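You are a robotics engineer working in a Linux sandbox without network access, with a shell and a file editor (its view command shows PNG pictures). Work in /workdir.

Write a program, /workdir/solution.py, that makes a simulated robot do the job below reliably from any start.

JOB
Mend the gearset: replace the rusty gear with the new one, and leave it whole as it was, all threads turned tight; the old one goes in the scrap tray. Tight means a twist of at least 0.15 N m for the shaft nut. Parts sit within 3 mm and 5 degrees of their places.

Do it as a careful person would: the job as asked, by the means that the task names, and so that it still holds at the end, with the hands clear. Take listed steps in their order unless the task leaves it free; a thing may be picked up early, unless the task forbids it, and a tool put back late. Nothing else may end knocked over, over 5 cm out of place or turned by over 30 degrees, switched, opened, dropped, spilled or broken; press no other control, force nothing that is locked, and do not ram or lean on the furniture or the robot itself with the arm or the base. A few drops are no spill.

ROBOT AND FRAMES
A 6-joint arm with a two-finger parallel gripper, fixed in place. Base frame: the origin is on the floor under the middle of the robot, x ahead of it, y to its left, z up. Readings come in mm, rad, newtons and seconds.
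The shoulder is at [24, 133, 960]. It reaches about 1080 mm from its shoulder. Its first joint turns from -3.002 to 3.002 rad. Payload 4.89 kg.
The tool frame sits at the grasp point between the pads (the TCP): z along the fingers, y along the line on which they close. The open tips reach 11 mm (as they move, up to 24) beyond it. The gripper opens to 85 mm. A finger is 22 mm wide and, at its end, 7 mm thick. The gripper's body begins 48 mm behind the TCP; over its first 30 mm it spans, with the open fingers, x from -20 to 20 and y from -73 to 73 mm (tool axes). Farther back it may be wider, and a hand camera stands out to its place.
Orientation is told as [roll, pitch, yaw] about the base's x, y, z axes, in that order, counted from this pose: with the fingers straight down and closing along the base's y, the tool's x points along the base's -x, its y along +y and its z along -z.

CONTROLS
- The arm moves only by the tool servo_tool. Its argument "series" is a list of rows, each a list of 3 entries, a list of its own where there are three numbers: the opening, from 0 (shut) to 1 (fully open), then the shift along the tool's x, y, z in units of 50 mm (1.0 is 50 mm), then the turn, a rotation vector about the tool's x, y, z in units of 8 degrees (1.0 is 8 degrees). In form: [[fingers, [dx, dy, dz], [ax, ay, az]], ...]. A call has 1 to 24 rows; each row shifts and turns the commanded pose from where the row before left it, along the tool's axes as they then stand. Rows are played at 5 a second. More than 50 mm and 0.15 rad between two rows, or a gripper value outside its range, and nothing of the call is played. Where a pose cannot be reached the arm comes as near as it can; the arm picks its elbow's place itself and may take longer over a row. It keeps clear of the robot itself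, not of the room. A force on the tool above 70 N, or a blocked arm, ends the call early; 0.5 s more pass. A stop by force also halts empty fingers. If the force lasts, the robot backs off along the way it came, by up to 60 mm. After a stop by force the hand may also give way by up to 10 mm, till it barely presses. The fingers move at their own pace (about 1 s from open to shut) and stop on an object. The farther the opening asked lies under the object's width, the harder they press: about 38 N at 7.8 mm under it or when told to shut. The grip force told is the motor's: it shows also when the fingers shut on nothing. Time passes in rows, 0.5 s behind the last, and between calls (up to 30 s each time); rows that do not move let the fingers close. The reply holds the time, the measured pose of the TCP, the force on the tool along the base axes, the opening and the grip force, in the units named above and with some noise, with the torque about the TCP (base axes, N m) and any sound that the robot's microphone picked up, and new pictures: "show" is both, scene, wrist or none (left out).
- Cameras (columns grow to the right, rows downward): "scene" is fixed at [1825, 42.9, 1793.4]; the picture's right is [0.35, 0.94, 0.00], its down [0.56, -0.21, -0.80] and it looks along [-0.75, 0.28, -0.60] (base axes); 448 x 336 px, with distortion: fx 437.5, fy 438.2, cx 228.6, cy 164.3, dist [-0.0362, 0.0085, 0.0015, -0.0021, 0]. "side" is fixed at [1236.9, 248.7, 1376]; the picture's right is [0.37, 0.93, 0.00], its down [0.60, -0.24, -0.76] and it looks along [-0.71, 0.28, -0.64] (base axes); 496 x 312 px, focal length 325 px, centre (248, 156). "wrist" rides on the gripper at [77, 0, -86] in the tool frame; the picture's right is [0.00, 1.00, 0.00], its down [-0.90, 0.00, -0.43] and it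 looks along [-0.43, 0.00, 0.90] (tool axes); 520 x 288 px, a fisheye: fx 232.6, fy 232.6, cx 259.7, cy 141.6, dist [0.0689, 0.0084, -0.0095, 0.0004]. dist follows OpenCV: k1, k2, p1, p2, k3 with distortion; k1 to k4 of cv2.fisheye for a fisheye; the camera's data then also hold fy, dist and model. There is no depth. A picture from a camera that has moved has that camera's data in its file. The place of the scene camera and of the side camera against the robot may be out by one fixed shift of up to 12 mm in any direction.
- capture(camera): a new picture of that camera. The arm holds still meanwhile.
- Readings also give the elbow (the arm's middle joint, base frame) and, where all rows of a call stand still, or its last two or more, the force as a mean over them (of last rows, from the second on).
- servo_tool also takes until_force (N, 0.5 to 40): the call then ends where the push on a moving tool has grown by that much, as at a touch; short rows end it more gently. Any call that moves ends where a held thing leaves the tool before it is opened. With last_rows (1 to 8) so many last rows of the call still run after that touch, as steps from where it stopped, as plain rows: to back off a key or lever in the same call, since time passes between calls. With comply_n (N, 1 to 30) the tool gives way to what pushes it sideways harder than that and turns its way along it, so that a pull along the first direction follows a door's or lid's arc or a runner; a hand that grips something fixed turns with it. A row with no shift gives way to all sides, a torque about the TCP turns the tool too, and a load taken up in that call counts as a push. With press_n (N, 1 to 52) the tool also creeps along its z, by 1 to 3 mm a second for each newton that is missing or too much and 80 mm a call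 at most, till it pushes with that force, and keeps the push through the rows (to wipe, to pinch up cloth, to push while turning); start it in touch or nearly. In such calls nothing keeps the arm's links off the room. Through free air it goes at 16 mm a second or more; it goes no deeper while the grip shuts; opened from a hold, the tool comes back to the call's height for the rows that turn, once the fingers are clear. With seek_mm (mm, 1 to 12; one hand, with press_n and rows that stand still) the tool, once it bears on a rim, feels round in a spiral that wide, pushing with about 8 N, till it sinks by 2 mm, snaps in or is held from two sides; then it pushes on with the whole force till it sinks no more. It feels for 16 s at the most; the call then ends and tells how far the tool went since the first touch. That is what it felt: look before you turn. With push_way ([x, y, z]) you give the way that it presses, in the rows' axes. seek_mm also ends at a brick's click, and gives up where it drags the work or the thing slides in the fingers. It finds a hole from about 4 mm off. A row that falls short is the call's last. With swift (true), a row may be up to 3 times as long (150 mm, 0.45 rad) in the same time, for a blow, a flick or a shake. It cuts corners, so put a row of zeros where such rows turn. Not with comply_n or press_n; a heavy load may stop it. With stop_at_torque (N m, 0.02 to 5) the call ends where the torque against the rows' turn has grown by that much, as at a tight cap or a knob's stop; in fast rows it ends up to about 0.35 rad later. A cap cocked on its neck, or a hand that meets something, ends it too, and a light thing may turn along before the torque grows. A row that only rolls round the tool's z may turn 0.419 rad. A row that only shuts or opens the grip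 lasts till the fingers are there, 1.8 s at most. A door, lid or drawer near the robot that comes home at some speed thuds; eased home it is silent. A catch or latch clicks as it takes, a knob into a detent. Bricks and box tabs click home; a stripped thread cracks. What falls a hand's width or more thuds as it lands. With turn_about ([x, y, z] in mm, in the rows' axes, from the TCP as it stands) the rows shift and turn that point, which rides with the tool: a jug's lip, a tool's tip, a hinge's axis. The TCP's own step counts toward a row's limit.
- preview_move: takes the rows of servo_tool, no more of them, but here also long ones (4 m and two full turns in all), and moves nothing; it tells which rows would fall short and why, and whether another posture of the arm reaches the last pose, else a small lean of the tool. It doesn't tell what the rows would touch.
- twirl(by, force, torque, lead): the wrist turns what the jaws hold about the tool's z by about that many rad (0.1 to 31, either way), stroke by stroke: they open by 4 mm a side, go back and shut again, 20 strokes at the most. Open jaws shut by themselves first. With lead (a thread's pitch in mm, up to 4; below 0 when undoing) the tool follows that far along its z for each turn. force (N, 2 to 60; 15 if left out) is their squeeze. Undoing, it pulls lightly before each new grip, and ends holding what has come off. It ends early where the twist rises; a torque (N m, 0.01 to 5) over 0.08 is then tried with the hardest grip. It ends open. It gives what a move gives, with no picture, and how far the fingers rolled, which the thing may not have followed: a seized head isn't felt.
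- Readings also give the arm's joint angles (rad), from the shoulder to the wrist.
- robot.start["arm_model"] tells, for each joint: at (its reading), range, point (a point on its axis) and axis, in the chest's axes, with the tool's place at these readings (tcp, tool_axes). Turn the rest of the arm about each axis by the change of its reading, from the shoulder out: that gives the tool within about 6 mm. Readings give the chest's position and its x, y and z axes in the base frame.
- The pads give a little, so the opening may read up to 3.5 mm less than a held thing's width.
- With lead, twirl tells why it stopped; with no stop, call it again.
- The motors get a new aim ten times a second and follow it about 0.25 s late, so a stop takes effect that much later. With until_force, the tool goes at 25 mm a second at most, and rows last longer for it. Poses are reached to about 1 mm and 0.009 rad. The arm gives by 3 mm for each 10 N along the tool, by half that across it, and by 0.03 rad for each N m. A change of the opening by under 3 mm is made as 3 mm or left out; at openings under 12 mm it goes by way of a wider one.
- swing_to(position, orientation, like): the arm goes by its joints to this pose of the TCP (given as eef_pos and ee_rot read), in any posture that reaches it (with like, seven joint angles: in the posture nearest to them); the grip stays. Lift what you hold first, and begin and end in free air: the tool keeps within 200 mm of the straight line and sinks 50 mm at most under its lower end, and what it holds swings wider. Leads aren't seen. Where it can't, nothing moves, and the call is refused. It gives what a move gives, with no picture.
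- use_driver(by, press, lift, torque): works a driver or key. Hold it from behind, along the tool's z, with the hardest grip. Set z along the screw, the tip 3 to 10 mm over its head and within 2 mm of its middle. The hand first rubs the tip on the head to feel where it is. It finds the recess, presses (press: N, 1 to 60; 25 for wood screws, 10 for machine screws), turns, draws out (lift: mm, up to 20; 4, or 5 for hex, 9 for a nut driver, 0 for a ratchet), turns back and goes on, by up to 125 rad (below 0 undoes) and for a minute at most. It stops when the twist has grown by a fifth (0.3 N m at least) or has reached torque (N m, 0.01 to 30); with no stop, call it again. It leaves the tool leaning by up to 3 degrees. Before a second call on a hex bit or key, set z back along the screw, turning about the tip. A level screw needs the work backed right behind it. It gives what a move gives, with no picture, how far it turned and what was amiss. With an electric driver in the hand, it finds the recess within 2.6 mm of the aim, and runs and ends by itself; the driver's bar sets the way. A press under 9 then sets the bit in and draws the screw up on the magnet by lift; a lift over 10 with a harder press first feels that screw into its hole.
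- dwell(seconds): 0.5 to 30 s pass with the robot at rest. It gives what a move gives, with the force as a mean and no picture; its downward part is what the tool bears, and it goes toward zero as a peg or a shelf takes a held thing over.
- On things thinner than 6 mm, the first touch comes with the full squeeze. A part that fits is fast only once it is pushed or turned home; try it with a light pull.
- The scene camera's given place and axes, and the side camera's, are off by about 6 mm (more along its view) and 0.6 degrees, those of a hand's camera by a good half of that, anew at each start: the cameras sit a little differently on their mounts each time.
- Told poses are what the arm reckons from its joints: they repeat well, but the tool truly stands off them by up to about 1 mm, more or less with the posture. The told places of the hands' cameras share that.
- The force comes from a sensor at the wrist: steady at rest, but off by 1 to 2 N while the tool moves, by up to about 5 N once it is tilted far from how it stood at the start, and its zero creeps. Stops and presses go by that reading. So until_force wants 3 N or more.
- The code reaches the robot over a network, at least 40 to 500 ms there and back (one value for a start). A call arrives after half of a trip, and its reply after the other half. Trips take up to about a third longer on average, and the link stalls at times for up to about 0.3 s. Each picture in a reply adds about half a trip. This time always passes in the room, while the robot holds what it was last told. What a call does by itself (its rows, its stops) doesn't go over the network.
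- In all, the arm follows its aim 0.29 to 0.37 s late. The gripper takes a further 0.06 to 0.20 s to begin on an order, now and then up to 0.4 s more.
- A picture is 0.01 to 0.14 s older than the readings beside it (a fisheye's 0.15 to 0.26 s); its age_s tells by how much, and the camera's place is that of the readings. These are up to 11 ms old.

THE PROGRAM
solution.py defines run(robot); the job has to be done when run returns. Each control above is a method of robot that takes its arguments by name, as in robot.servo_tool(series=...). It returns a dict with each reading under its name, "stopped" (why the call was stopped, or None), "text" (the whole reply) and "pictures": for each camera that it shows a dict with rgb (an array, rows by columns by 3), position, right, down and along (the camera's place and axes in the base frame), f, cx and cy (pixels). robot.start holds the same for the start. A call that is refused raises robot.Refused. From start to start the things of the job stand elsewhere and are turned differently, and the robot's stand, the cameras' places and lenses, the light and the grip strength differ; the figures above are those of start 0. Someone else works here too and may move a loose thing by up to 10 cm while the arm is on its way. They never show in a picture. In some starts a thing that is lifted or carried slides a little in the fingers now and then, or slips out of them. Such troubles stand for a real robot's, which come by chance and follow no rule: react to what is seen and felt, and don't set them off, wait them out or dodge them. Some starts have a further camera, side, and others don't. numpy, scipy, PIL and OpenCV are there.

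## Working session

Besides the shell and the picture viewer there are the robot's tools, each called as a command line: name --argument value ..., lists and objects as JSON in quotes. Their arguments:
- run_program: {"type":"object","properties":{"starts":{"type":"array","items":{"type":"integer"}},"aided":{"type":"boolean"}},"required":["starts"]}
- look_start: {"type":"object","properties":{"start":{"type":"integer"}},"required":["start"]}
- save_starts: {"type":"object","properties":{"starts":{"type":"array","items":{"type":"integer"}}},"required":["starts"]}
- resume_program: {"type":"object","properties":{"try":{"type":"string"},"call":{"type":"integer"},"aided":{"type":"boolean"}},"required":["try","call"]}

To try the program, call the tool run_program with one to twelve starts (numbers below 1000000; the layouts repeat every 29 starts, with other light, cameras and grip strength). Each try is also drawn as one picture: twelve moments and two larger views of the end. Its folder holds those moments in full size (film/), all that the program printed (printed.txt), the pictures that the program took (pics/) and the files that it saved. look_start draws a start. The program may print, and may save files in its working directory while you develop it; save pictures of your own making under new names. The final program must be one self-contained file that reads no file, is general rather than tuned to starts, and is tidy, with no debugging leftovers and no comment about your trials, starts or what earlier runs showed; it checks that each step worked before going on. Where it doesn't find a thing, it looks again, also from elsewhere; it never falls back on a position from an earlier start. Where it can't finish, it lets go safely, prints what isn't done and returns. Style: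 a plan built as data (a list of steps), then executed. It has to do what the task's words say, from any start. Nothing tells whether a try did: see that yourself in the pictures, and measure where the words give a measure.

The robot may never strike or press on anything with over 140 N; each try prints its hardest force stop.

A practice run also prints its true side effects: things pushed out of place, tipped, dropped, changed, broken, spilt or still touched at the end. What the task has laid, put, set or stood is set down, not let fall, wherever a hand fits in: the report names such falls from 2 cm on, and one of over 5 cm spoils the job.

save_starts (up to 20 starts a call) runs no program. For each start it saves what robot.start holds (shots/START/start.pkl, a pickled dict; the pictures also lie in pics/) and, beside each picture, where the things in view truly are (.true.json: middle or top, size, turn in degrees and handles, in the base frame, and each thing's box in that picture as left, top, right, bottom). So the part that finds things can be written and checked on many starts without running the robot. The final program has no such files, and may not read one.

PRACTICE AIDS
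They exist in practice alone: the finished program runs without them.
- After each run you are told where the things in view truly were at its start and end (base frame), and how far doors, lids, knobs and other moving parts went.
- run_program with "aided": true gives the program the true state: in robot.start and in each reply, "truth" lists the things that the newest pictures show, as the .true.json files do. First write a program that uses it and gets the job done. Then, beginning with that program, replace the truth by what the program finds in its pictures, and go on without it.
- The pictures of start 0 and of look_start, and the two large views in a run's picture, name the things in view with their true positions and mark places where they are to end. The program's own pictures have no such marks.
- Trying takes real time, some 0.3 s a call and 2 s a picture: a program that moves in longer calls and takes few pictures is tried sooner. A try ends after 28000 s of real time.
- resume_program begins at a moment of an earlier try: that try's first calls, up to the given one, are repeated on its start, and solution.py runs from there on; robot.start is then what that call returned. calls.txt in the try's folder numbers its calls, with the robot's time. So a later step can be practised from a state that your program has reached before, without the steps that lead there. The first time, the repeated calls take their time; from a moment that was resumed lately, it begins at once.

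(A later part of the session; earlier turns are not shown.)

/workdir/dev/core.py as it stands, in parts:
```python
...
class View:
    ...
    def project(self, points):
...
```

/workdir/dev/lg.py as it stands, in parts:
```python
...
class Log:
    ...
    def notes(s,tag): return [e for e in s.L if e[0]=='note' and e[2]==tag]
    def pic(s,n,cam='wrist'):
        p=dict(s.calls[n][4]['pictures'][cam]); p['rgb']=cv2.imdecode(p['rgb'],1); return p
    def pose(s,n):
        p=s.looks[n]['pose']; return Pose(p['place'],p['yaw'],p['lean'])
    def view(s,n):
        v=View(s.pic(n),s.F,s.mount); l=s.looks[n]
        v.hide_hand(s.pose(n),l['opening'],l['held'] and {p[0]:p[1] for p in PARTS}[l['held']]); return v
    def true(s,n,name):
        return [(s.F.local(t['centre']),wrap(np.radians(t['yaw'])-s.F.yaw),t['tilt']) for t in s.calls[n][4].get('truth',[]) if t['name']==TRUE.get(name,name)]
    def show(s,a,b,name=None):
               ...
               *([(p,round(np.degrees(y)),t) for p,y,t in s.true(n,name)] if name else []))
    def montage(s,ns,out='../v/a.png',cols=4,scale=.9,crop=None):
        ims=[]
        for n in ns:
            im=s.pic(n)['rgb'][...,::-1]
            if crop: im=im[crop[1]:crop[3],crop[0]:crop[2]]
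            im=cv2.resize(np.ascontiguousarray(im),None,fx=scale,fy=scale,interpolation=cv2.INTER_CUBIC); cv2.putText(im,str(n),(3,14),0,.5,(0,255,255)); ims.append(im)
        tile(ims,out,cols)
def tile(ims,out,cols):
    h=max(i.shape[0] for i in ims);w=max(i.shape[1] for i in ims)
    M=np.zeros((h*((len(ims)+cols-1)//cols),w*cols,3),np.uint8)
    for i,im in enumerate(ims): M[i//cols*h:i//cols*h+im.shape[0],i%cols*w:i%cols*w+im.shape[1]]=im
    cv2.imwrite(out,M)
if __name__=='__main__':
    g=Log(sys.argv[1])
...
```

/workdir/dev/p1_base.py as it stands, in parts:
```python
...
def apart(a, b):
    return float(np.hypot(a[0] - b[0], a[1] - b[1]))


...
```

```bash
cd /workdir/dev; python3 - <<'E'
from lg import *
g=Log('015_start44'); print(g.calls[29][4]['text'])
for s,a,b,n in ((45,98,112,'bridge plate'),(45,508,521,'first bearing'),(46,139,143,'first bearing'),(48,68,78,'second nut'),(50,324,335,'new gear'),(51,452,464,'second bearing'),(54,173,186,'second bearing'),(54,499,511,'first bearing'),(45,376,394,'large black gear')):
    print('==',s,n); Log('015_start%d'%s).show(a,b,n)
E
```

```text
t: 57.5
eef_pos: [206.3, 354.9, 1043.6]
ee_rot: [0.0, -0.004, 1.6]
force: [-0.4, 0.7, -0.8]
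ft_torque: [-0.11, -0.06, 0.0]
opening: 85.3
grip_force: 0.0
joint angles: [0.822, -0.297, 0.0, 2.077, 1.782, 1.569, -0.778]
elbow: [-30.1, -86.0, 1366.3]
out of reach, approached as far as the arm can: row 7 (row 7: the arm would meet the robot's body; short by 18.0 mm and 0.0 rad)
joints allow a turn about the tool's z of: [3.84, -2.269]
chest position: [-0.0, 0.1, 960.0]
chest axes: [[1.0, 0.0, 0.0], [0.0, 1.0, 0.0], [0.0, 0.0, 1.0]]
== 45 bridge plate
98 servo 3  t522 [  0.4   0.4 107.2] [-0.3 -0.1 -0.1] F [-0.6  0.8 -0. ] op 21.9 34.3  (array([-0.1,  0.3, 85.3]), 0, 0)
99 servo 2  t523 [  0.4   0.4 107.2] [-0.3 -0.1 -0.1] F [-0.5  0.8  0. ] op 21.9 34.3  (array([-0.1,  0.3, 85.3]), 0, 0)
100 capture [(array([-0.1,  0.3, 85.3]), 0, 0)]
   # check {'what': 'gripped', 'name': 'bridge plate'}
101 servo 10 {'until_force': 8.0} t526 [  0.3   0.6 129.8] [-0.2 -0.1 -0.1] F [-0.2  0.9 -1.8] op 21.9 33.4  (array([ -0.1,   0.3, 108.3]), 0, 0)
102 servo 5  t528 [ -0.1  -0.  146. ] [-0.2 -0.1 -0.1] F [-0.2  0.3 -1.3] op 21.9 34.2  (array([ -0.1,  -0.7, 124.3]), 0, 0)
103 servo 2  t529 [ -0.1  -0.  146.1] [-0.2 -0.1 -0.1] F [-0.2  0.8 -1.5] op 21.9 33.5  (array([ -0.1,  -0.7, 125.3]), 0, 0)
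104 capture [(array([ -0.1,  -0.7, 125.3]), 0, 0)]
   # check {'what': 'lifted', 'name': 'bridge plate'}
105 servo 9  t532 [ -80.5 -117.3  146.2] [-0.1  0.1 -0.3] F [-0.5  1.2 -1.6] op 21.9 34.0  (array([ -81. , -117.8,  125.3]), 0, 0)
106 servo 2  t533 [ -80.5 -117.3  146.2] [-0.1  0.1 -0.3] F [-0.6  1.2 -1.6] op 21.9 34.3  (array([ -81. , -117.8,  125.3]), 0, 0)
107 capture [(array([ -81. , -117.8,  125.3]), 0, 0)]
   # check {'what': 'over spot', 'name': 'bridge plate'}
108 servo 6 {'until_force': 5.0} t535 [ -80.3 -117.1  118.4] [-0.1  0.1 -0.3] F [-0.3  0.7  0.2] op 13.2 0.1 stopped in row 2: the held thing left the tool; the commanded pose is  heard: thud (array([ -82. , -113.8,    5.3]), -16, 0)
   # trouble {'text': 'the bridge plate left the fingers', 'name': 'bridge plate'}
109 servo 5  t536 [ -80.6 -117.6  146.2] [-0.1  0.1 -0.3] F [-0.   1.1 -0.4] op 13.2 0.1  (array([ -82. , -113.8,    5.3]), -16, 0)
110 servo 4  t538 [ -37.6 -117.3  146.1] [0.1 0.1 0.1] F [-0.2  0.8 -0. ] op 84.8 0.0  (array([ -82. , -113.8,    5.3]), -16, 0)
111 capture [(array([ -82. , -113.8,    5.3]), -16, 0)]
   # locate {'name': 'bridge plate'}
   # step {'action': 'take_off', 'name': 'first bearing'}
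112 servo 15  t542 [  0.1 -92.6 319.3] [-0.1 -0.1 89.8] F [-0.7  0.7  0.1] op 84.8 0.1  (array([ -82. , -113.8,    5.3]), -16, 0)
== 45 first bearing
508 capture [(array([ 116. , -156.7,    6.3]), 0, 0), (array([24.9,  0.3, 75.3]), -6, 0)]
   # check {'what': 'above', 'name': 'first bearing'}
509 servo 6 {'until_force': 5.0} t1183 [ 116.7 -156.5   45.7] [-0.1 -0.1 -0.1] F [-0.3  0.8 -0.1] op 49.1 0.1  (array([ 116. , -156.7,    6.3]), 0, 0) (array([24.9,  0.3, 75.3]), -6, 0)
510 servo 2  t1184 [ 116.7 -156.5   45.9] [-0.1 -0.1 -0.1] F [-0.3  0.9  0. ] op 49.1 0.0  (array([ 116. , -156.7,    6.3]), 0, 0) (array([24.9,  0.3, 75.3]), -6, 0)
511 capture [(array([ 116. , -156.7,    6.3]), 0, 0), (array([24.9,  0.3, 75.3]), -6, 0)]
   # check {'what': 'near', 'name': 'first bearing'}
512 servo 5 {'until_force': 5.0} t1186 [ 116.7 -156.4   26.1] [-0.1 -0.1 -0.1] F [ 0.2  0.9 -0.3] op 49.1 0.1  (array([ 116. , -156.7,    6.3]), 0, 0) (array([24.9,  0.3, 75.3]), -6, 0)
513 servo 3  t1187 [ 116.7 -156.4   26.2] [-0.1 -0.1 -0.1] F [ 0.3  0.9 -0.3] op 49.1 0.2  (array([ 116. , -156.7,    6.3]), 0, 0) (array([24.9,  0.3, 75.3]), -6, 0)
514 servo 3  t1189 [ 116.7 -156.4   26.3] [-0.1 -0.1 -0.1] F [ 0.3  0.9 -0.2] op 34.8 41.2  (array([ 116. , -156.7,    6.3]), 0, 0) (array([24.9,  0.3, 75.3]), -6, 0)
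515 servo 2  t1190 [ 116.7 -156.4   26.3] [-0.1 -0.1 -0.1] F [ 0.3  0.9 -0.3] op 34.8 41.2  (array([ 116. , -156.7,    6.3]), 0, 0) (array([24.9,  0.3, 75.3]), -6, 0)
516 capture [(array([ 116. , -156.7,    6.3]), 0, 0), (array([24.9,  0.3, 75.3]), -6, 0)]
   # check {'what': 'gripped', 'name': 'first bearing'}
517 servo 10  t1193 [ 116.6 -156.6  120.6] [ 0.  -0.2 -0.1] F [ 0.1  1.  -0.4] op 25.9 0.0 stopped in row 9: the held thing left the tool; the commanded pose is  (array([ 109. , -113.7,    6.3]), 13, 180) (array([24.9,  0.3, 75.3]), -6, 0)
   # trouble {'text': 'the first bearing left the fingers', 'name': 'first bearing'}
518 servo 5  t1195 [ 116.4 -156.9  145.6] [ 0.  -0.2 -0.1] F [ 0.1  0.7 -0.5] op 25.9 0.0  (array([ 109. , -113.7,    6.3]), 13, 180) (array([24.9,  0.3, 75.3]), -6, 0)
519 servo 5  t1196 [ 178.9 -156.6  146.3] [-0.1 -0.1  0.2] F [ 0.2  1.1 -0.2] op 85.3 0.1  (array([ 109. , -113.7,    6.3]), 13, 180) (array([24.9,  0.3, 75.3]), -6, 0)
520 capture [(array([ 109. , -113.7,    6.3]), 13, 180), (array([24.9,  0.3, 75.3]), -6, 0)]
   # locate {'name': 'first bearing'}
521 servo 4  t1198 [ 170.6 -113.7  146.3] [-0.1  0.  -0.2] F [ 0.   0.8 -0.1] op 85.3 0.0  (array([ 109. , -113.7,    6.3]), 13, 180) (array([24.9,  0.3, 75.3]), -6, 0)
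== 46 first bearing
139 servo 22  t569 [-25.6  -0.6 104.7] [ 0.3 -0.1  0. ] F [ 0.1 -0.1 -0.7] op 34.7 24.6  (array([-25.9,  -0.5,  85.3]), 0, 1) (array([25.1,  0.6, 75.3]), 0, 0)
   # bound {'name': 'first bearing', 'before': np.float64(100.4), 'after': np.float64(104.7), 'aside': array([ 0. , -0. , -0.2]), 'force': array([ 0.1, -0.1, -0.7])}
140 servo 2  t570 [-25.5  -0.5 104.7] [ 0.3 -0.1  0. ] F [ 0.3  0.2 -0.6] op 34.7 24.4  (array([-24.9,  -0.5,  85.3]), 0, 1) (array([25.1,  0.6, 75.3]), 0, 0)
141 servo 10 {'until_force': 8.0} t573 [-26.1  -0.8 130.1] [ 0.3 -0.1  0. ] F [-0.2 -0.2 -0.2] op 26.0 0.0 stopped in row 10: the held thing left the tool; the commanded pose is (array([-25.9,   0.5,  80.3]), -18, 17) (array([25.1,  0.6, 75.3]), 0, 0)
   # trouble {'text': 'the first bearing left the fingers', 'name': 'first bearing'}
142 servo 5  t574 [-25.8  -0.6 146.1] [ 0.3 -0.2  0. ] F [ 0.2 -0.3  0.1] op 26.0 0.1  (array([-25.9,   0.5,  80.3]), -18, 17) (array([25.1,  0.6, 75.3]), 0, 0)
143 servo 15  t578 [  0.2 -92.8 319.9] [ 0.   0.  90.2] F [-0.2 -0.2  0.1] op 26.0 0.1  (array([-25.9,   0.5,  80.3]), -18, 17) (array([25.1,  0.6, 75.3]), 0, 0)
== 48 second nut
68 servo 7 {'until_force': 5.0} t296 [ 24.7   0.1 118.2] [ 0.   0.2 -0.3] F [-0.1  0.1  0.1] op 35.7 0.0  (array([  24.2, -117.5,    6.1]), 178, 0) (array([25.6, -0.1, 96.1]), 0, 0)
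69 twirl 0 {'force': 30, 'by': -31, 'lead': -1.5} t366 [ 24.   -0.1 122.5] [ -0.7   0.1 189.6] F [0.1 0.2 0.1] op 29.7 0.1  (array([  24.2, -117.5,    6.1]), 178, 0) (array([ 25.6,  -0.1, 100.1]), -171, 0)
70 twirl 0 {'force': 30, 'by': -31, 'lead': -1.5} t431 [ 25.    0.  125.2] [ -0.3  -0.3 190. ] F [-0.   0.3 -0.1] op 29.1 0.2  (array([  24.2, -117.5,    6.1]), 178, 0) (array([ 25.6,  -0.1, 103.1]), -173, 0)
71 twirl 0 {'force': 30, 'by': -31, 'lead': -1.5} t478 [ 25.4   0.6 132.8] [  0.3  -0.4 190. ] F [-0.1  0.4 -0.4] op 19.5 37.4 it has come off its thread and is still held (array([  24.2, -117.5,    6.1]), 178, 0) (array([ 25.6,  -0.1, 110.1]), 6, 0)
72 servo 5  t480 [ 25.4   0.5 145.8] [  0.3  -0.5 190. ] F [-0.   0.1 -0.5] op 19.5 38.3  (array([  24.2, -117.5,    6.1]), 178, 0) (array([ 24.9,   0.6, 123.1]), 6, 0)
73 servo 2  t481 [ 25.4   0.5 145.8] [  0.3  -0.5 190. ] F [-0.1  0.3 -0.4] op 19.5 38.3  (array([  24.2, -117.5,    6.1]), 178, 0) (array([ 24.9,   0.6, 123.1]), 6, 0)
74 capture [(array([  24.2, -117.5,    6.1]), 178, 0), (array([ 24.9,   0.6, 123.1]), 6, 0)]
   # check {'what': 'lifted', 'name': 'second nut'}
75 servo 24  t487 [  76.4 -164.   150.1] [0.2 0.1 1.8] F [-0.1  0.7  0. ] op 8.7 0.0 stopped in row 24: the held thing left the tool; the commanded pose is heard: thud (array([  24.2, -117.5,    6.1]), 178, 0) (array([  61. , -155.7,   15.1]), -131, 107)
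   # trouble {'text': 'the second nut left the fingers', 'name': 'second nut'}
76 servo 5  t489 [ 138.5 -164.2  146. ] [-0.2 -0.2  0.1] F [-0.1  0.2  0.1] op 84.9 0.0  (array([  24.2, -117.5,    6.1]), 178, 0) (array([  52.5, -202.4,   10.1]), 24, 90)
77 capture [(array([  24.2, -117.5,    6.1]), 178, 0), (array([  52.5, -202.4,   10.1]), 24, 90)]
   # locate {'name': 'second nut'}
78 servo 2  t490 [ 138.5 -164.2  146. ] [-0.2 -0.2  0.1] F [-0.3  0.1  0.1] op 84.9 0.0  (array([  24.2, -117.5,    6.1]), 178, 0) (array([  52.5, -202.4,   10.1]), 24, 90)
== 50 new gear
324 servo 2  t925 [-234.8    3.4   52.5] [-0.1  0.  -5.9] F [ 1.  -0.2 -0.6] op 70.3 0.2  (array([-234.8,    3.1,    8.5]), -173, 0)
325 capture [(array([-234.8,    3.1,    8.5]), -173, 0)]
   # check {'what': 'near', 'name': 'new gear'}
326 servo 7 {'until_force': 5.0} t927 [-234.8    3.    28.5] [-0.1  0.  -5.9] F [ 0.5 -0.2 -0.5] op 70.3 0.0  (array([-234.8,    3.1,    8.5]), -173, 0)
327 servo 3  t929 [-234.8    3.1   28.6] [-0.1  0.  -5.9] F [ 0.5 -0.2 -0.5] op 70.3 0.0  (array([-234.8,    3.1,    8.5]), -173, 0)
328 servo 3  t931 [-234.8    3.1   28.6] [-0.1  0.  -5.9] F [ 0.5 -0.2 -0.2] op 55.9 34.2  (array([-234.8,    3.1,    8.5]), -173, 0)
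329 servo 2  t932 [-234.9    3.    28.6] [-0.1  0.  -5.9] F [ 0.3 -0.3 -0. ] op 55.9 34.7  (array([-234.8,    3.1,    8.5]), -173, 0)
330 capture [(array([-234.8,    3.1,    8.5]), -173, 0)]
   # check {'what': 'gripped', 'name': 'new gear'}
331 servo 10  t934 [-235.2    2.8   77.6] [ 0.   0.  -5.9] F [-1.1  1.2 -0.8] op 47.3 0.1 stopped in row 7: the held thing left the tool; the commanded pose is  (array([-234.8,    3.1,    8.5]), -175, 0)
   # trouble {'text': 'the new gear left the fingers', 'name': 'new gear'}
332 servo 7  t936 [-234.9    2.9  146.3] [ 0.   0.  -5.9] F [ 0.6  0.2 -1.3] op 47.3 0.1  (array([-234.8,    3.1,    8.5]), -175, 0)
333 servo 5  t938 [-173.6    2.8  146.6] [ 0.   0.1 -0.3] F [ 0.5  0.8 -0.6] op 85.2 0.0  (array([-234.8,    3.1,    8.5]), -175, 0)
334 capture [(array([-234.8,    3.1,    8.5]), -175, 0)]
   # locate {'name': 'new gear'}
335 servo 5  t940 [-234.6    3.1  146.3] [0. 0. 5.] F [ 0.1  0.1 -0.6] op 70.3 0.1  (array([-234.8,    3.1,    8.5]), -175, 0)
== 51 second bearing
452 servo 5 {'until_force': 5.0} t1162 [155.2 -81.2  46.3] [-0.2 -0.1  0.2] F [ 0.3 -0.1  0.6] op 49.1 0.0  (array([ 118.1, -156.6,    6.5]), 0, 0) (array([155.1, -81.6,   6.5]), 0, 0)
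453 servo 2  t1163 [155.2 -81.3  46.3] [-0.2 -0.1  0.2] F [0.6 0.1 0.5] op 49.1 0.1  (array([ 118.1, -156.6,    6.5]), 0, 0) (array([155.1, -81.6,   6.5]), 0, 0)
454 capture [(array([ 118.1, -156.6,    6.5]), 0, 0), (array([155.1, -81.6,   6.5]), 0, 0)]
   # check {'what': 'near', 'name': 'second bearing'}
455 servo 5 {'until_force': 5.0} t1165 [155.4 -81.1  26.1] [-0.2 -0.1  0.2] F [ 0.4 -0.6 -0.2] op 49.1 0.0  (array([ 118.1, -156.6,    6.5]), 0, 0) (array([155.1, -81.6,   6.5]), 0, 0)
456 servo 3  t1167 [155.4 -81.1  26.1] [-0.2 -0.1  0.2] F [ 0.6 -0.4 -0.2] op 49.1 0.0  (array([ 118.1, -156.6,    6.5]), 0, 0) (array([155.1, -81.6,   6.5]), 0, 0)
457 servo 3  t1169 [155.5 -81.1  26.4] [0.1 0.3 0.2] F [ 0.6 -0.4  0.2] op 34.8 35.1  (array([ 118.1, -156.6,    6.5]), 0, 0) (array([155.1, -80.6,   6.5]), 0, 1)
458 servo 2  t1170 [155.5 -81.1  26.4] [0.1 0.3 0.2] F [ 0.4 -0.1  0.6] op 34.8 34.9  (array([ 118.1, -156.6,    6.5]), 0, 0) (array([155.1, -80.6,   6.5]), 0, 1)
459 capture [(array([ 118.1, -156.6,    6.5]), 0, 0), (array([155.1, -80.6,   6.5]), 0, 1)]
   # check {'what': 'gripped', 'name': 'second bearing'}
460 servo 10  t1173 [155.2 -81.4 121. ] [0.2 0.1 0.2] F [ 0.7 -0.5 -0.4] op 26.5 0.0 stopped in row 9: the held thing left the tool; the commanded pose is  (array([ 118.1, -156.6,    6.5]), 0, 0) (array([ 156.1, -102.6,   18.5]), 1, 91)
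   # trouble {'text': 'the second bearing left the fingers', 'name': 'second bearing'}
461 servo 5  t1175 [155.3 -81.3 146.5] [0.2 0.1 0.2] F [ 1.5 -0.4  0.3] op 26.5 0.0  (array([ 118.1, -156.6,    6.5]), 0, 0) (array([ 156.1, -101.6,   18.5]), 1, 90)
462 servo 5  t1177 [217.3 -81.5 146.3] [-0.2  0.1  0. ] F [ 1.1 -0.3 -0. ] op 85.3 0.0  (array([ 118.1, -156.6,    6.5]), 0, 0) (array([ 156.1, -101.6,   18.5]), 1, 90)
463 capture [(array([ 118.1, -156.6,    6.5]), 0, 0), (array([ 156.1, -101.6,   18.5]), 1, 90)]
   # locate {'name': 'second bearing'}
464 servo 4  t1179 [ 218.3 -101.5  146.2] [ 0.1 -0.1 -0.2] F [ 0.5 -0.7 -0.3] op 85.3 0.1  (array([ 118.1, -156.6,    6.5]), 0, 0) (array([ 156.1, -101.6,   18.5]), 1, 90)
== 54 second bearing
173 servo 2  t692 [ 25.4   0.4 103. ] [0.  0.  0.1] F [ 0.9 -0.6  3. ] op 34.9 24.7  (array([ 114.7, -156. ,    6.7]), 0, 0) (array([24.8, -0. , 80.7]), -5, 1)
174 servo 11 {'until_force': 8.0} t695 [ 25.2   0.2 128.3] [0.  0.  0.1] F [ 1.8 -0.4 -0.1] op 34.9 30.5  (array([ 114.7, -156. ,    6.7]), 0, 0) (array([ 24.8,  -0. , 105.7]), -5, 1)
175 servo 5  t697 [ 25.2   0.3 144.8] [0.  0.  0.1] F [-0.1  0.2 -0.9] op 34.9 30.1  (array([ 114.7, -156. ,    6.7]), 0, 0) (array([ 24.8,  -0. , 122.7]), -5, 1)
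176 servo 2  t698 [ 25.2   0.3 144.5] [0.  0.  0.1] F [-0.1 -0.1 -0.9] op 34.9 30.4  (array([ 114.7, -156. ,    6.7]), 0, 0) (array([ 24.8,  -0. , 121.7]), -5, 1)
177 capture [(array([ 114.7, -156. ,    6.7]), 0, 0), (array([ 24.8,  -0. , 121.7]), -5, 1)]
   # check {'what': 'lifted', 'name': 'second bearing'}
178 servo 14  t703 [-181.  -155.7  144.3] [ 0.1 -0.2  0.2] F [ 1.1 -0.6 -1. ] op 34.4 30.2  (array([ 114.7, -156. ,    6.7]), 0, 0) (array([-181.3, -155.9,  121.7]), -8, 1)
179 servo 4  t704 [-180.4 -156.   146.3] [ 0.1 -0.1 -0.3] F [ 0.6 -0.6 -0.7] op 34.4 29.7  (array([ 114.7, -156. ,    6.7]), 0, 0) (array([-181.3, -155.9,  123.7]), -9, 1)
180 servo 2  t706 [-180.4 -156.   146.3] [ 0.1 -0.1 -0.3] F [ 0.5 -0.7 -0.6] op 34.4 29.8  (array([ 114.7, -156. ,    6.7]), 0, 0) (array([-181.3, -155.9,  123.7]), -9, 1)
181 capture [(array([ 114.7, -156. ,    6.7]), 0, 0), (array([-181.3, -155.9,  123.7]), -9, 1)]
   # check {'what': 'over spot', 'name': 'second bearing'}
182 servo 6 {'until_force': 5.0} t710 [-180.2 -155.4   67.6] [ 0.   0.  -0.3] F [ 0.4 -0.5 -0.8] op 25.6 0.0 stopped in row 5: the held thing left the tool; the commanded pose is  (array([ 114.7, -156. ,    6.7]), 0, 0) (array([-199.3, -153.9,    6.7]), -18, 0)
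   # trouble {'text': 'the second bearing left the fingers', 'name': 'second bearing'}
183 servo 8  t713 [-180.2 -155.6  146.1] [ 0.1 -0.1 -0.3] F [ 0.2 -0.3 -0.8] op 25.6 0.1  (array([ 114.7, -156. ,    6.7]), 0, 0) (array([-199.3, -153.9,    6.7]), -18, 0)
184 servo 5  t715 [-118.1 -155.8  146. ] [ 0.   0.1 -0.3] F [ 0.5 -0.8 -0.4] op 84.8 0.2  (array([ 114.7, -156. ,    6.7]), 0, 0) (array([-199.3, -153.9,    6.7]), -18, 0)
185 capture [(array([ 114.7, -156. ,    6.7]), 0, 0), (array([-199.3, -153.9,    6.7]), -18, 0)]
   # locate {'name': 'second bearing'}
186 servo 4  t718 [-137.1 -153.7  145.9] [0.1 0.  0. ] F [ 0.9 -0.5 -0.2] op 84.8 0.0  (array([ 114.7, -156. ,    6.7]), 0, 0) (array([-199.3, -153.9,    6.7]), -18, 0)
== 54 first bearing
499 servo 5 {'until_force': 5.0} t1314 [ 114.6 -156.2   46.8] [-0.1 -0.2 -0. ] F [ 0.5 -1.1  0.6] op 49.1 0.0  (array([ 114.7, -156. ,    6.7]), 0, 0) (array([24.8, -0. , 75.7]), -17, 0)
500 servo 2  t1315 [ 114.6 -156.2   46.9] [-0.1 -0.2 -0. ] F [ 0.5 -0.9  0.6] op 49.1 0.0  (array([ 114.7, -156. ,    6.7]), 0, 0) (array([24.8, -0. , 75.7]), -17, 0)
501 capture [(array([ 114.7, -156. ,    6.7]), 0, 0), (array([24.8, -0. , 75.7]), -17, 0)]
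   # check {'what': 'near', 'name': 'first bearing'}
502 servo 5 {'until_force': 5.0} t1318 [ 114.7 -156.1   26.3] [-0.1 -0.2 -0. ] F [ 1.  -0.3  0.8] op 49.1 0.1  (array([ 114.7, -156. ,    6.7]), 0, 0) (array([24.8, -0. , 75.7]), -17, 0)
503 servo 3  t1319 [ 114.7 -156.1   26.4] [-0.1 -0.2 -0. ] F [ 0.9 -0.4  0.9] op 49.1 0.0  (array([ 114.7, -156. ,    6.7]), 0, 0) (array([24.8, -0. , 75.7]), -17, 0)
504 servo 3  t1321 [ 114.7 -156.1   26.4] [-0.1 -0.2 -0. ] F [ 0.9 -0.4  0.9] op 34.9 30.5  (array([ 114.7, -156. ,    6.7]), 0, 0) (array([24.8, -0. , 75.7]), -17, 0)
505 servo 2  t1323 [ 114.7 -156.1   26.4] [-0.1 -0.2 -0. ] F [ 1.  -0.4  0.9] op 34.9 30.5  (array([ 114.7, -156. ,    6.7]), 0, 0) (array([24.8, -0. , 75.7]), -17, 0)
506 capture [(array([ 114.7, -156. ,    6.7]), 0, 0), (array([24.8, -0. , 75.7]), -17, 0)]
   # check {'what': 'gripped', 'name': 'first bearing'}
507 servo 10  t1326 [ 114.3 -156.2  125.9] [-0.1 -0.2 -0. ] F [-0.2 -1.1  0. ] op 24.4 0.0 stopped in row 9: the held thing left the tool; the commanded pose is  (array([ 118.7, -143. ,   18.7]), 2, 90) (array([24.8, -0. , 75.7]), -17, 0)
   # trouble {'text': 'the first bearing left the fingers', 'name': 'first bearing'}
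508 servo 5  t1328 [ 114.5 -156.   145.8] [-0.1 -0.2 -0. ] F [ 0.3 -0.8 -1.2] op 27.3 0.1  (array([ 118.7, -143. ,   18.7]), 2, 90) (array([24.8, -0. , 75.7]), -17, 0)
509 servo 5  t1330 [ 176.  -156.2  145.9] [-0.2 -0.1 -0.3] F [ 0.1 -0.5 -0.2] op 85.3 0.1  (array([ 118.7, -143. ,   18.7]), 2, 90) (array([24.8, -0. , 75.7]), -17, 0)
510 capture [(array([ 118.7, -143. ,   18.7]), 2, 90), (array([24.8, -0. , 75.7]), -17, 0)]
   # locate {'name': 'first bearing'}
511 servo 2  t1332 [ 176.  -156.2  145.9] [-0.2 -0.1 -0.3] F [ 0.3 -0.4 -0.3] op 85.3 0.1  (array([ 118.7, -143. ,   18.7]), 2, 90) (array([24.8, -0. , 75.7]), -17, 0)
== 45 large black gear
376 servo 5  t985 [-24.8  -0.2 146. ] [ 0.  -0.3  0. ] F [-0.6  0.8 -0.3] op 25.1 0.0  (array([-316. , -145.9,    8.3]), 0, 0)
377 servo 2  t986 [-24.8  -0.2 146. ] [ 0.  -0.3  0. ] F [-0.5  0.9 -0.3] op 25.1 0.1  (array([-316. , -145.9,    8.3]), 0, 0)
378 capture [(array([-316. , -145.9,    8.3]), 0, 0)]
   # check {'what': 'put on', 'name': 'synchro ring'}
   # step {'action': 'put_on', 'name': 'large black gear'}
379 servo 10  t989 [-253.9 -145.7  146.1] [0.3 0.1 0.1] F [-0.1  0.6  0.1] op 85.3 0.0  (array([-316. , -145.9,    8.3]), 0, 0)
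380 capture [(array([-316. , -145.9,    8.3]), 0, 0)]
   # locate {'name': 'large black gear'}
381 servo 5  t991 [-316.3 -145.8  146.6] [-0.4  0.  -0.1] F [-0.1  0.6  0.1] op 69.1 0.1  (array([-316. , -145.9,    8.3]), 0, 0)
382 servo 2  t992 [-316.2 -145.8  146.6] [-0.4  0.  -0.1] F [-0.1  0.6  0.1] op 69.1 0.0  (array([-316. , -145.9,    8.3]), 0, 0)
383 capture [(array([-316. , -145.9,    8.3]), 0, 0)]
   # check {'what': 'above', 'name': 'large black gear'}
384 servo 5 {'until_force': 5.0} t997 [-316.3 -145.4   46.6] [-0.4  0.  -0.1] F [-0.1  1.2  0.4] op 69.1 0.2  (array([-235. , -161.8,    8.3]), 0, 0)
385 servo 2  t998 [-316.3 -145.4   46.5] [-0.4  0.  -0.1] F [-0.2  1.   0.1] op 69.1 0.1  (array([-235. , -161.8,    8.3]), 0, 0)
386 capture [(array([-235. , -161.8,    8.3]), 0, 0)]
   # check {'what': 'near', 'name': 'large black gear'}
387 servo 6 {'until_force': 5.0} t1000 [-316.2 -145.4   22.8] [-0.4  0.  -0.1] F [0.2 0.5 0.6] op 69.1 0.1  (array([-235. , -161.8,    8.3]), 0, 0)
388 servo 3  t1001 [-316.2 -145.4   22.8] [-0.4  0.  -0.1] F [0.1 1.  0.3] op 69.1 0.1  (array([-235. , -161.8,    8.3]), 0, 0)
389 servo 3  t1003 [-316.2 -145.4   22.8] [-0.4  0.  -0.1] F [0.1 1.  0.3] op 45.9 0.1  (array([-235. , -161.8,    8.3]), 0, 0)
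390 servo 3  t1005 [-316.2 -145.4   22.8] [-0.4  0.  -0.1] F [0.2 1.  0.3] op 69.1 0.1  (array([-235. , -161.8,    8.3]), 0, 0)
   # trouble {'text': 'the large black gear was not where it was seen', 'name': 'large black gear'}
391 servo 10  t1008 [-316.3 -145.8  145.5] [-0.2 -0.1 -0.1] F [-0.1  1.1 -0.1] op 69.1 0.0  (array([-235. , -161.8,    8.3]), 0, 0)
392 servo 5  t1009 [-254.1 -145.6  145.2] [ 0.2 -0.1 -0. ] F [-0.1  0.6  0.2] op 85.3 0.1  (array([-235. , -161.8,    8.3]), 0, 0)
393 capture [(array([-235. , -161.8,    8.3]), 0, 0)]
   # locate {'name': 'large black gear'}
394 servo 2  t1011 [-254.1 -145.6  145.2] [ 0.2 -0.1 -0. ] F [-0.7  0.9  0. ] op 85.3 0.1  (array([-235. , -161.8,    8.3]), 0, 0)
```

```bash
cd /workdir/dev; cat > crops.py <<'E'
from lg import *
def crop(g,n,p,half=32,scale=5):
    v=g.view(n); c=v.project(np.array(p)); im=g.pic(n)['rgb'][...,::-1]
    M=np.float32([[scale,0,half*scale-scale*c[0]],[0,scale,half*scale-scale*c[1]]])
    o=cv2.warpAffine(np.ascontiguousarray(im),M,(2*half*scale,2*half*scale),flags=cv2.INTER_CUBIC)
    cv2.putText(o,'%s:%d'%(g.dir[-2:],n),(3,14),0,.5,(0,255,255)); return o
if __name__=='__main__':
    ims=[]
    for s,ns,name,k in ((45,(505,520,522,525,528),'first bearing',0),(51,(463,465,468,471),'second bearing',1),(48,(77,79),'second nut',1),(48,(77,),'second nut',0)):
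        g=Log('015_start%d'%s)
        for n in ns:
            if n in g.looks:
                t=g.true(n,name); ims.append(crop(g,n,t[k][0])); print(s,n,t[k])
    tile(ims,'../v/a.png',4)
    print([t for t in g.calls[77][4]['truth'] if 'nut' in t['name']])
E
python3 crops.py
```

```text
45 520 (array([ 109. , -113.7,    6.3]), np.float64(0.22733233037802503), 180)
45 522 (array([ 109. , -113.7,    6.3]), np.float64(0.22733233037802503), 180)
45 525 (array([ 109. , -113.7,    6.3]), np.float64(0.22733233037802503), 180)
45 528 (array([ 109. , -113.7,    6.3]), np.float64(0.22733233037802503), 180)
51 463 (array([ 156.1, -101.6,   18.5]), np.float64(0.01851817217822127), 90)
51 465 (array([ 156.1, -101.6,   18.5]), np.float64(0.01851817217822127), 90)
51 468 (array([ 156.1, -101.6,   18.5]), np.float64(0.01851817217822127), 90)
51 471 (array([ 156.1, -101.6,   18.5]), np.float64(0.01851817217822127), 90)
48 77 (array([  52.5, -202.4,   10.1]), np.float64(0.4191692368865567), 90)
48 77 (array([  24.2, -117.5,    6.1]), np.float64(3.106976284957824), 0)
[{'name': 'shaft nut', 'centre': [733.0, 6.0, 726.0], 'size': [22.0, 20.0, 13.0], 'yaw': 133.0, 'tilt': 0, 'foot_top_z': [720.0, 733.0]}, {'name': 'shaft nut', 'centre': [693.0, -74.0, 730.0], 'size': [22.0, 20.0, 13.0], 'yaw': -21.0, 'tilt': 90, 'foot_top_z': [715.0, 744.0]}]
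```

View /workdir/v/a.png

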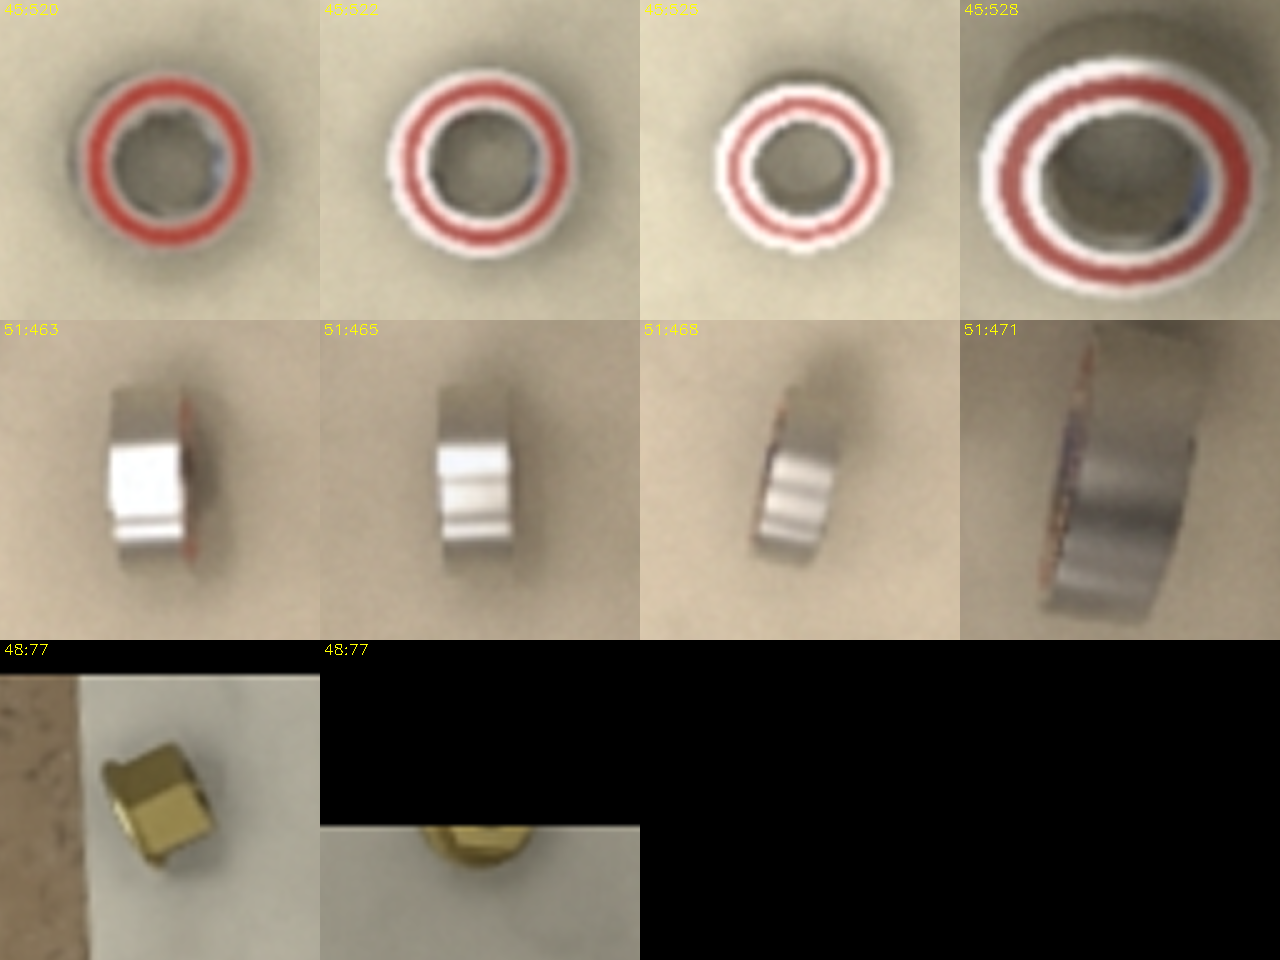

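```bash
cd /workdir/dev; python3 - <<'E'
from crops import *
ims=[]
for s in (45,46,48,50,51,52,55):
    g=Log('015_start%d'%s)
    for name in ('first nut','bridge plate','first bearing','small black gear','large black gear','synchro ring','rusty gear','new gear'):
        n=[e[1] for e in g.notes('locate') if e[3]['name']==name][0]
        cam=g.view(n).place
        t=min(g.true(n,name),key=lambda t:apart(t[0],cam))
        ims.append(crop(g,n,t[0],half=40 if name!='first nut' else 20,scale=2 if name!='first nut' else 4))
tile(ims,'../v/a.png',8)
print({t['name']:t['size'] for n in g.calls for t in g.calls[n][4].get('truth',[])})
E
```

```text
{'small silver gear': [41.0, 41.0, 16.0], 'new gear': [57.0, 57.0, 16.0], 'brass synchro ring': [42.0, 42.0, 12.0], 'large black gear': [55.0, 55.0, 16.0], 'small black gear': [43.0, 43.0, 16.0], 'ball bearing': [35.0, 35.0, 12.0], 'bridge plate': [80.0, 30.0, 9.0], 'shaft nut': [22.0, 20.0, 13.0], 'rusty gear': [57.0, 57.0, 16.0], 'scrap': [124.0, 104.0], 'gearset leaflet': [420.0, 193.0, 265.0], 'scrap tray': [130.0, 110.0, 30.0], 'gear spacer': [27.0, 27.0, 12.0], 'water pump pliers': [243.0, 58.0, 17.0]}
```

View /workdir/v/a.png

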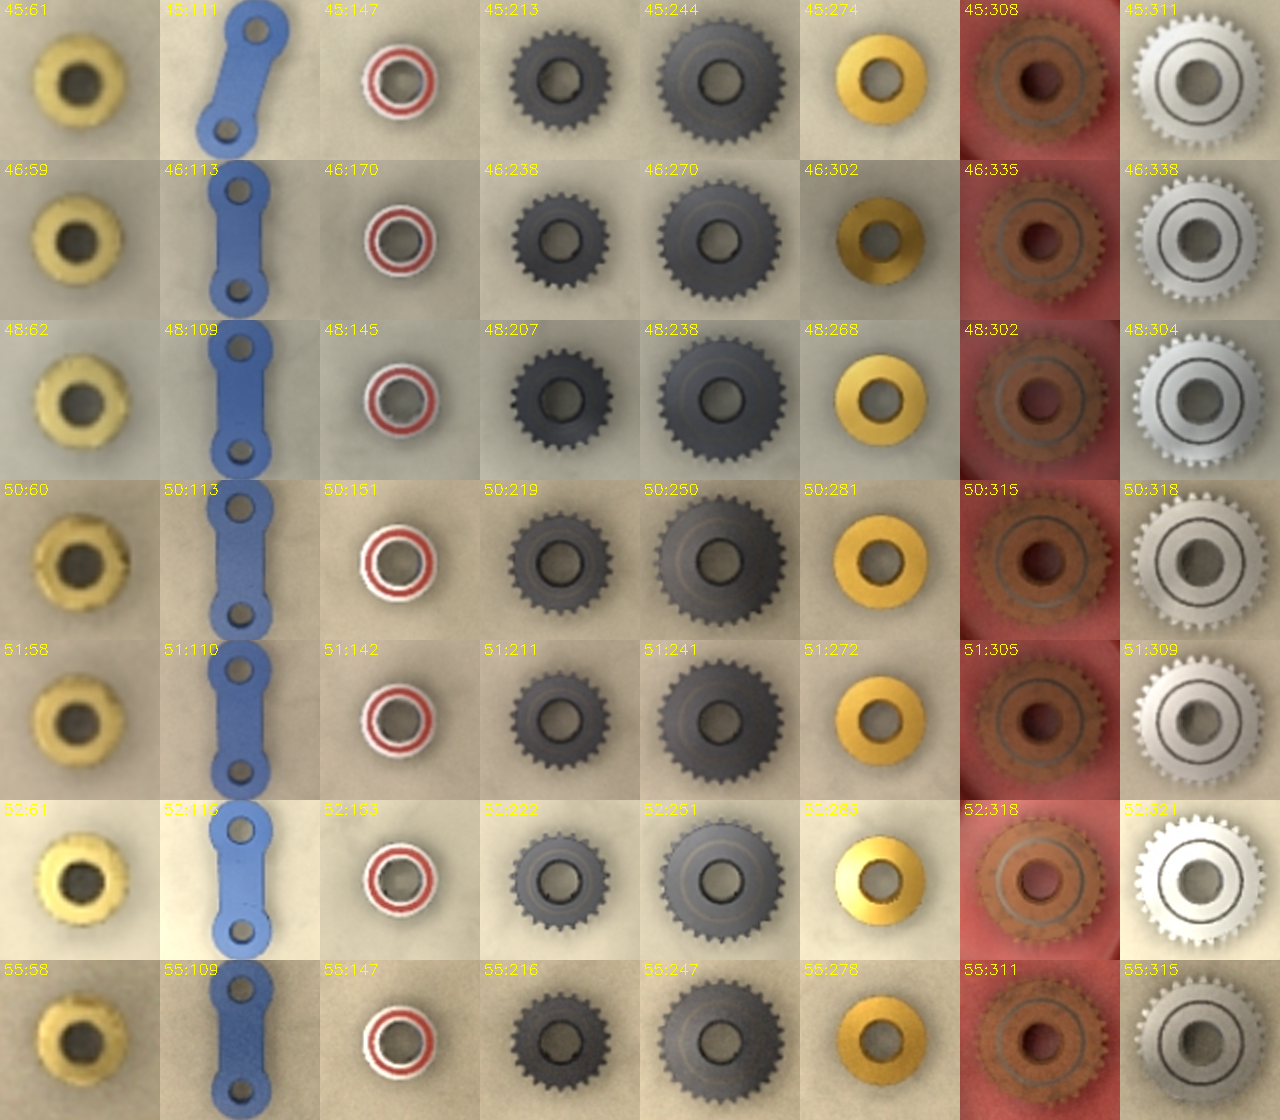

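```bash
cd /workdir/dev; python3 - <<'E'
from crops import *
ims=[]
for s in (45,50,52,55):
    g=Log('015_start%d'%s)
    ns=[e for e in g.notes('check') if e[3]['name']=='first nut']
    for what in ('above','near','gripped','over shaft'):
        n=[e[1] for e in ns if e[3]['what']==what][0]
        cam=g.pose(n).place
        t=min(g.true(n,'first nut'),key=lambda t:apart(t[0],cam))
        ims.append(crop(g,n,t[0],half=32 if what!='above' else 16,scale=5 if what!='above' else 10)); print(s,n,what,t,g.pose(n).yaw, g.looks[n]['opening'])
tile(ims,'../v/a.png',4)
E
```

```text
45 629 above (array([  -2. , -163.7,    6.3]), np.float64(3.107125596168668), 0) -0.0345604723812375 33.2
45 632 near (array([  -2. , -163.7,    6.3]), np.float64(3.107125596168668), 0) -0.034560472381237724 33.2
45 637 gripped (array([  -1. , -163.7,    7.3]), np.float64(3.107125596168668), 0) -0.034560472381237724 19.7
45 643 over shaft (array([-24.1,   0.2, 124.3]), np.float64(-3.141153125971031), 0) 0.0024395276187621972 19.7
50 659 above (array([   0.1, -162. ,    6.5]), np.float64(3.141127723182298), 0) -0.002464930407494948 33.6
50 662 near (array([   0.1, -162. ,    6.5]), np.float64(3.141127723182298), 0) -0.002464930407494948 33.6
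50 667 gripped (array([   0.1, -162. ,    7.5]), np.float64(3.141127723182298), 0) -0.002464930407494948 19.7
50 673 over shaft (array([-24.8,  -0. , 124.5]), np.float64(3.141127723182298), 0) -0.002464930407494948 19.7
52 611 above (array([  -7.2, -116.1,    6. ]), np.float64(3.088338700934573), 0) -0.0518970750986404 33.6
52 614 near (array([  -7.2, -116.1,    6. ]), np.float64(3.088338700934573), 0) -0.0518970750986404 33.6
52 619 gripped (array([  -7.2, -116.1,    7. ]), np.float64(3.088338700934573), 0) -0.0518970750986404 19.5
52 625 over shaft (array([-24.1,  -0.1, 125. ]), np.float64(3.140698578494403), 0) 0.0011059249046098012 19.5
55 602 above (array([   0.8, -164.1,    5.5]), np.float64(3.107618307388937), 0) -0.03427143436607305 34.0
55 605 near (array([   0.8, -164.1,    5.5]), np.float64(3.107618307388937), 0) -0.03427143436607327 34.0
55 610 gripped (array([   0.8, -164.1,    6.5]), np.float64(3.107618307388937), 0) -0.03427143436607327 19.7
55 616 over shaft (array([-25.4,  -0.1, 124.5]), np.float64(-3.140660414750762), 0) 0.0027285656339270936 19.7
```

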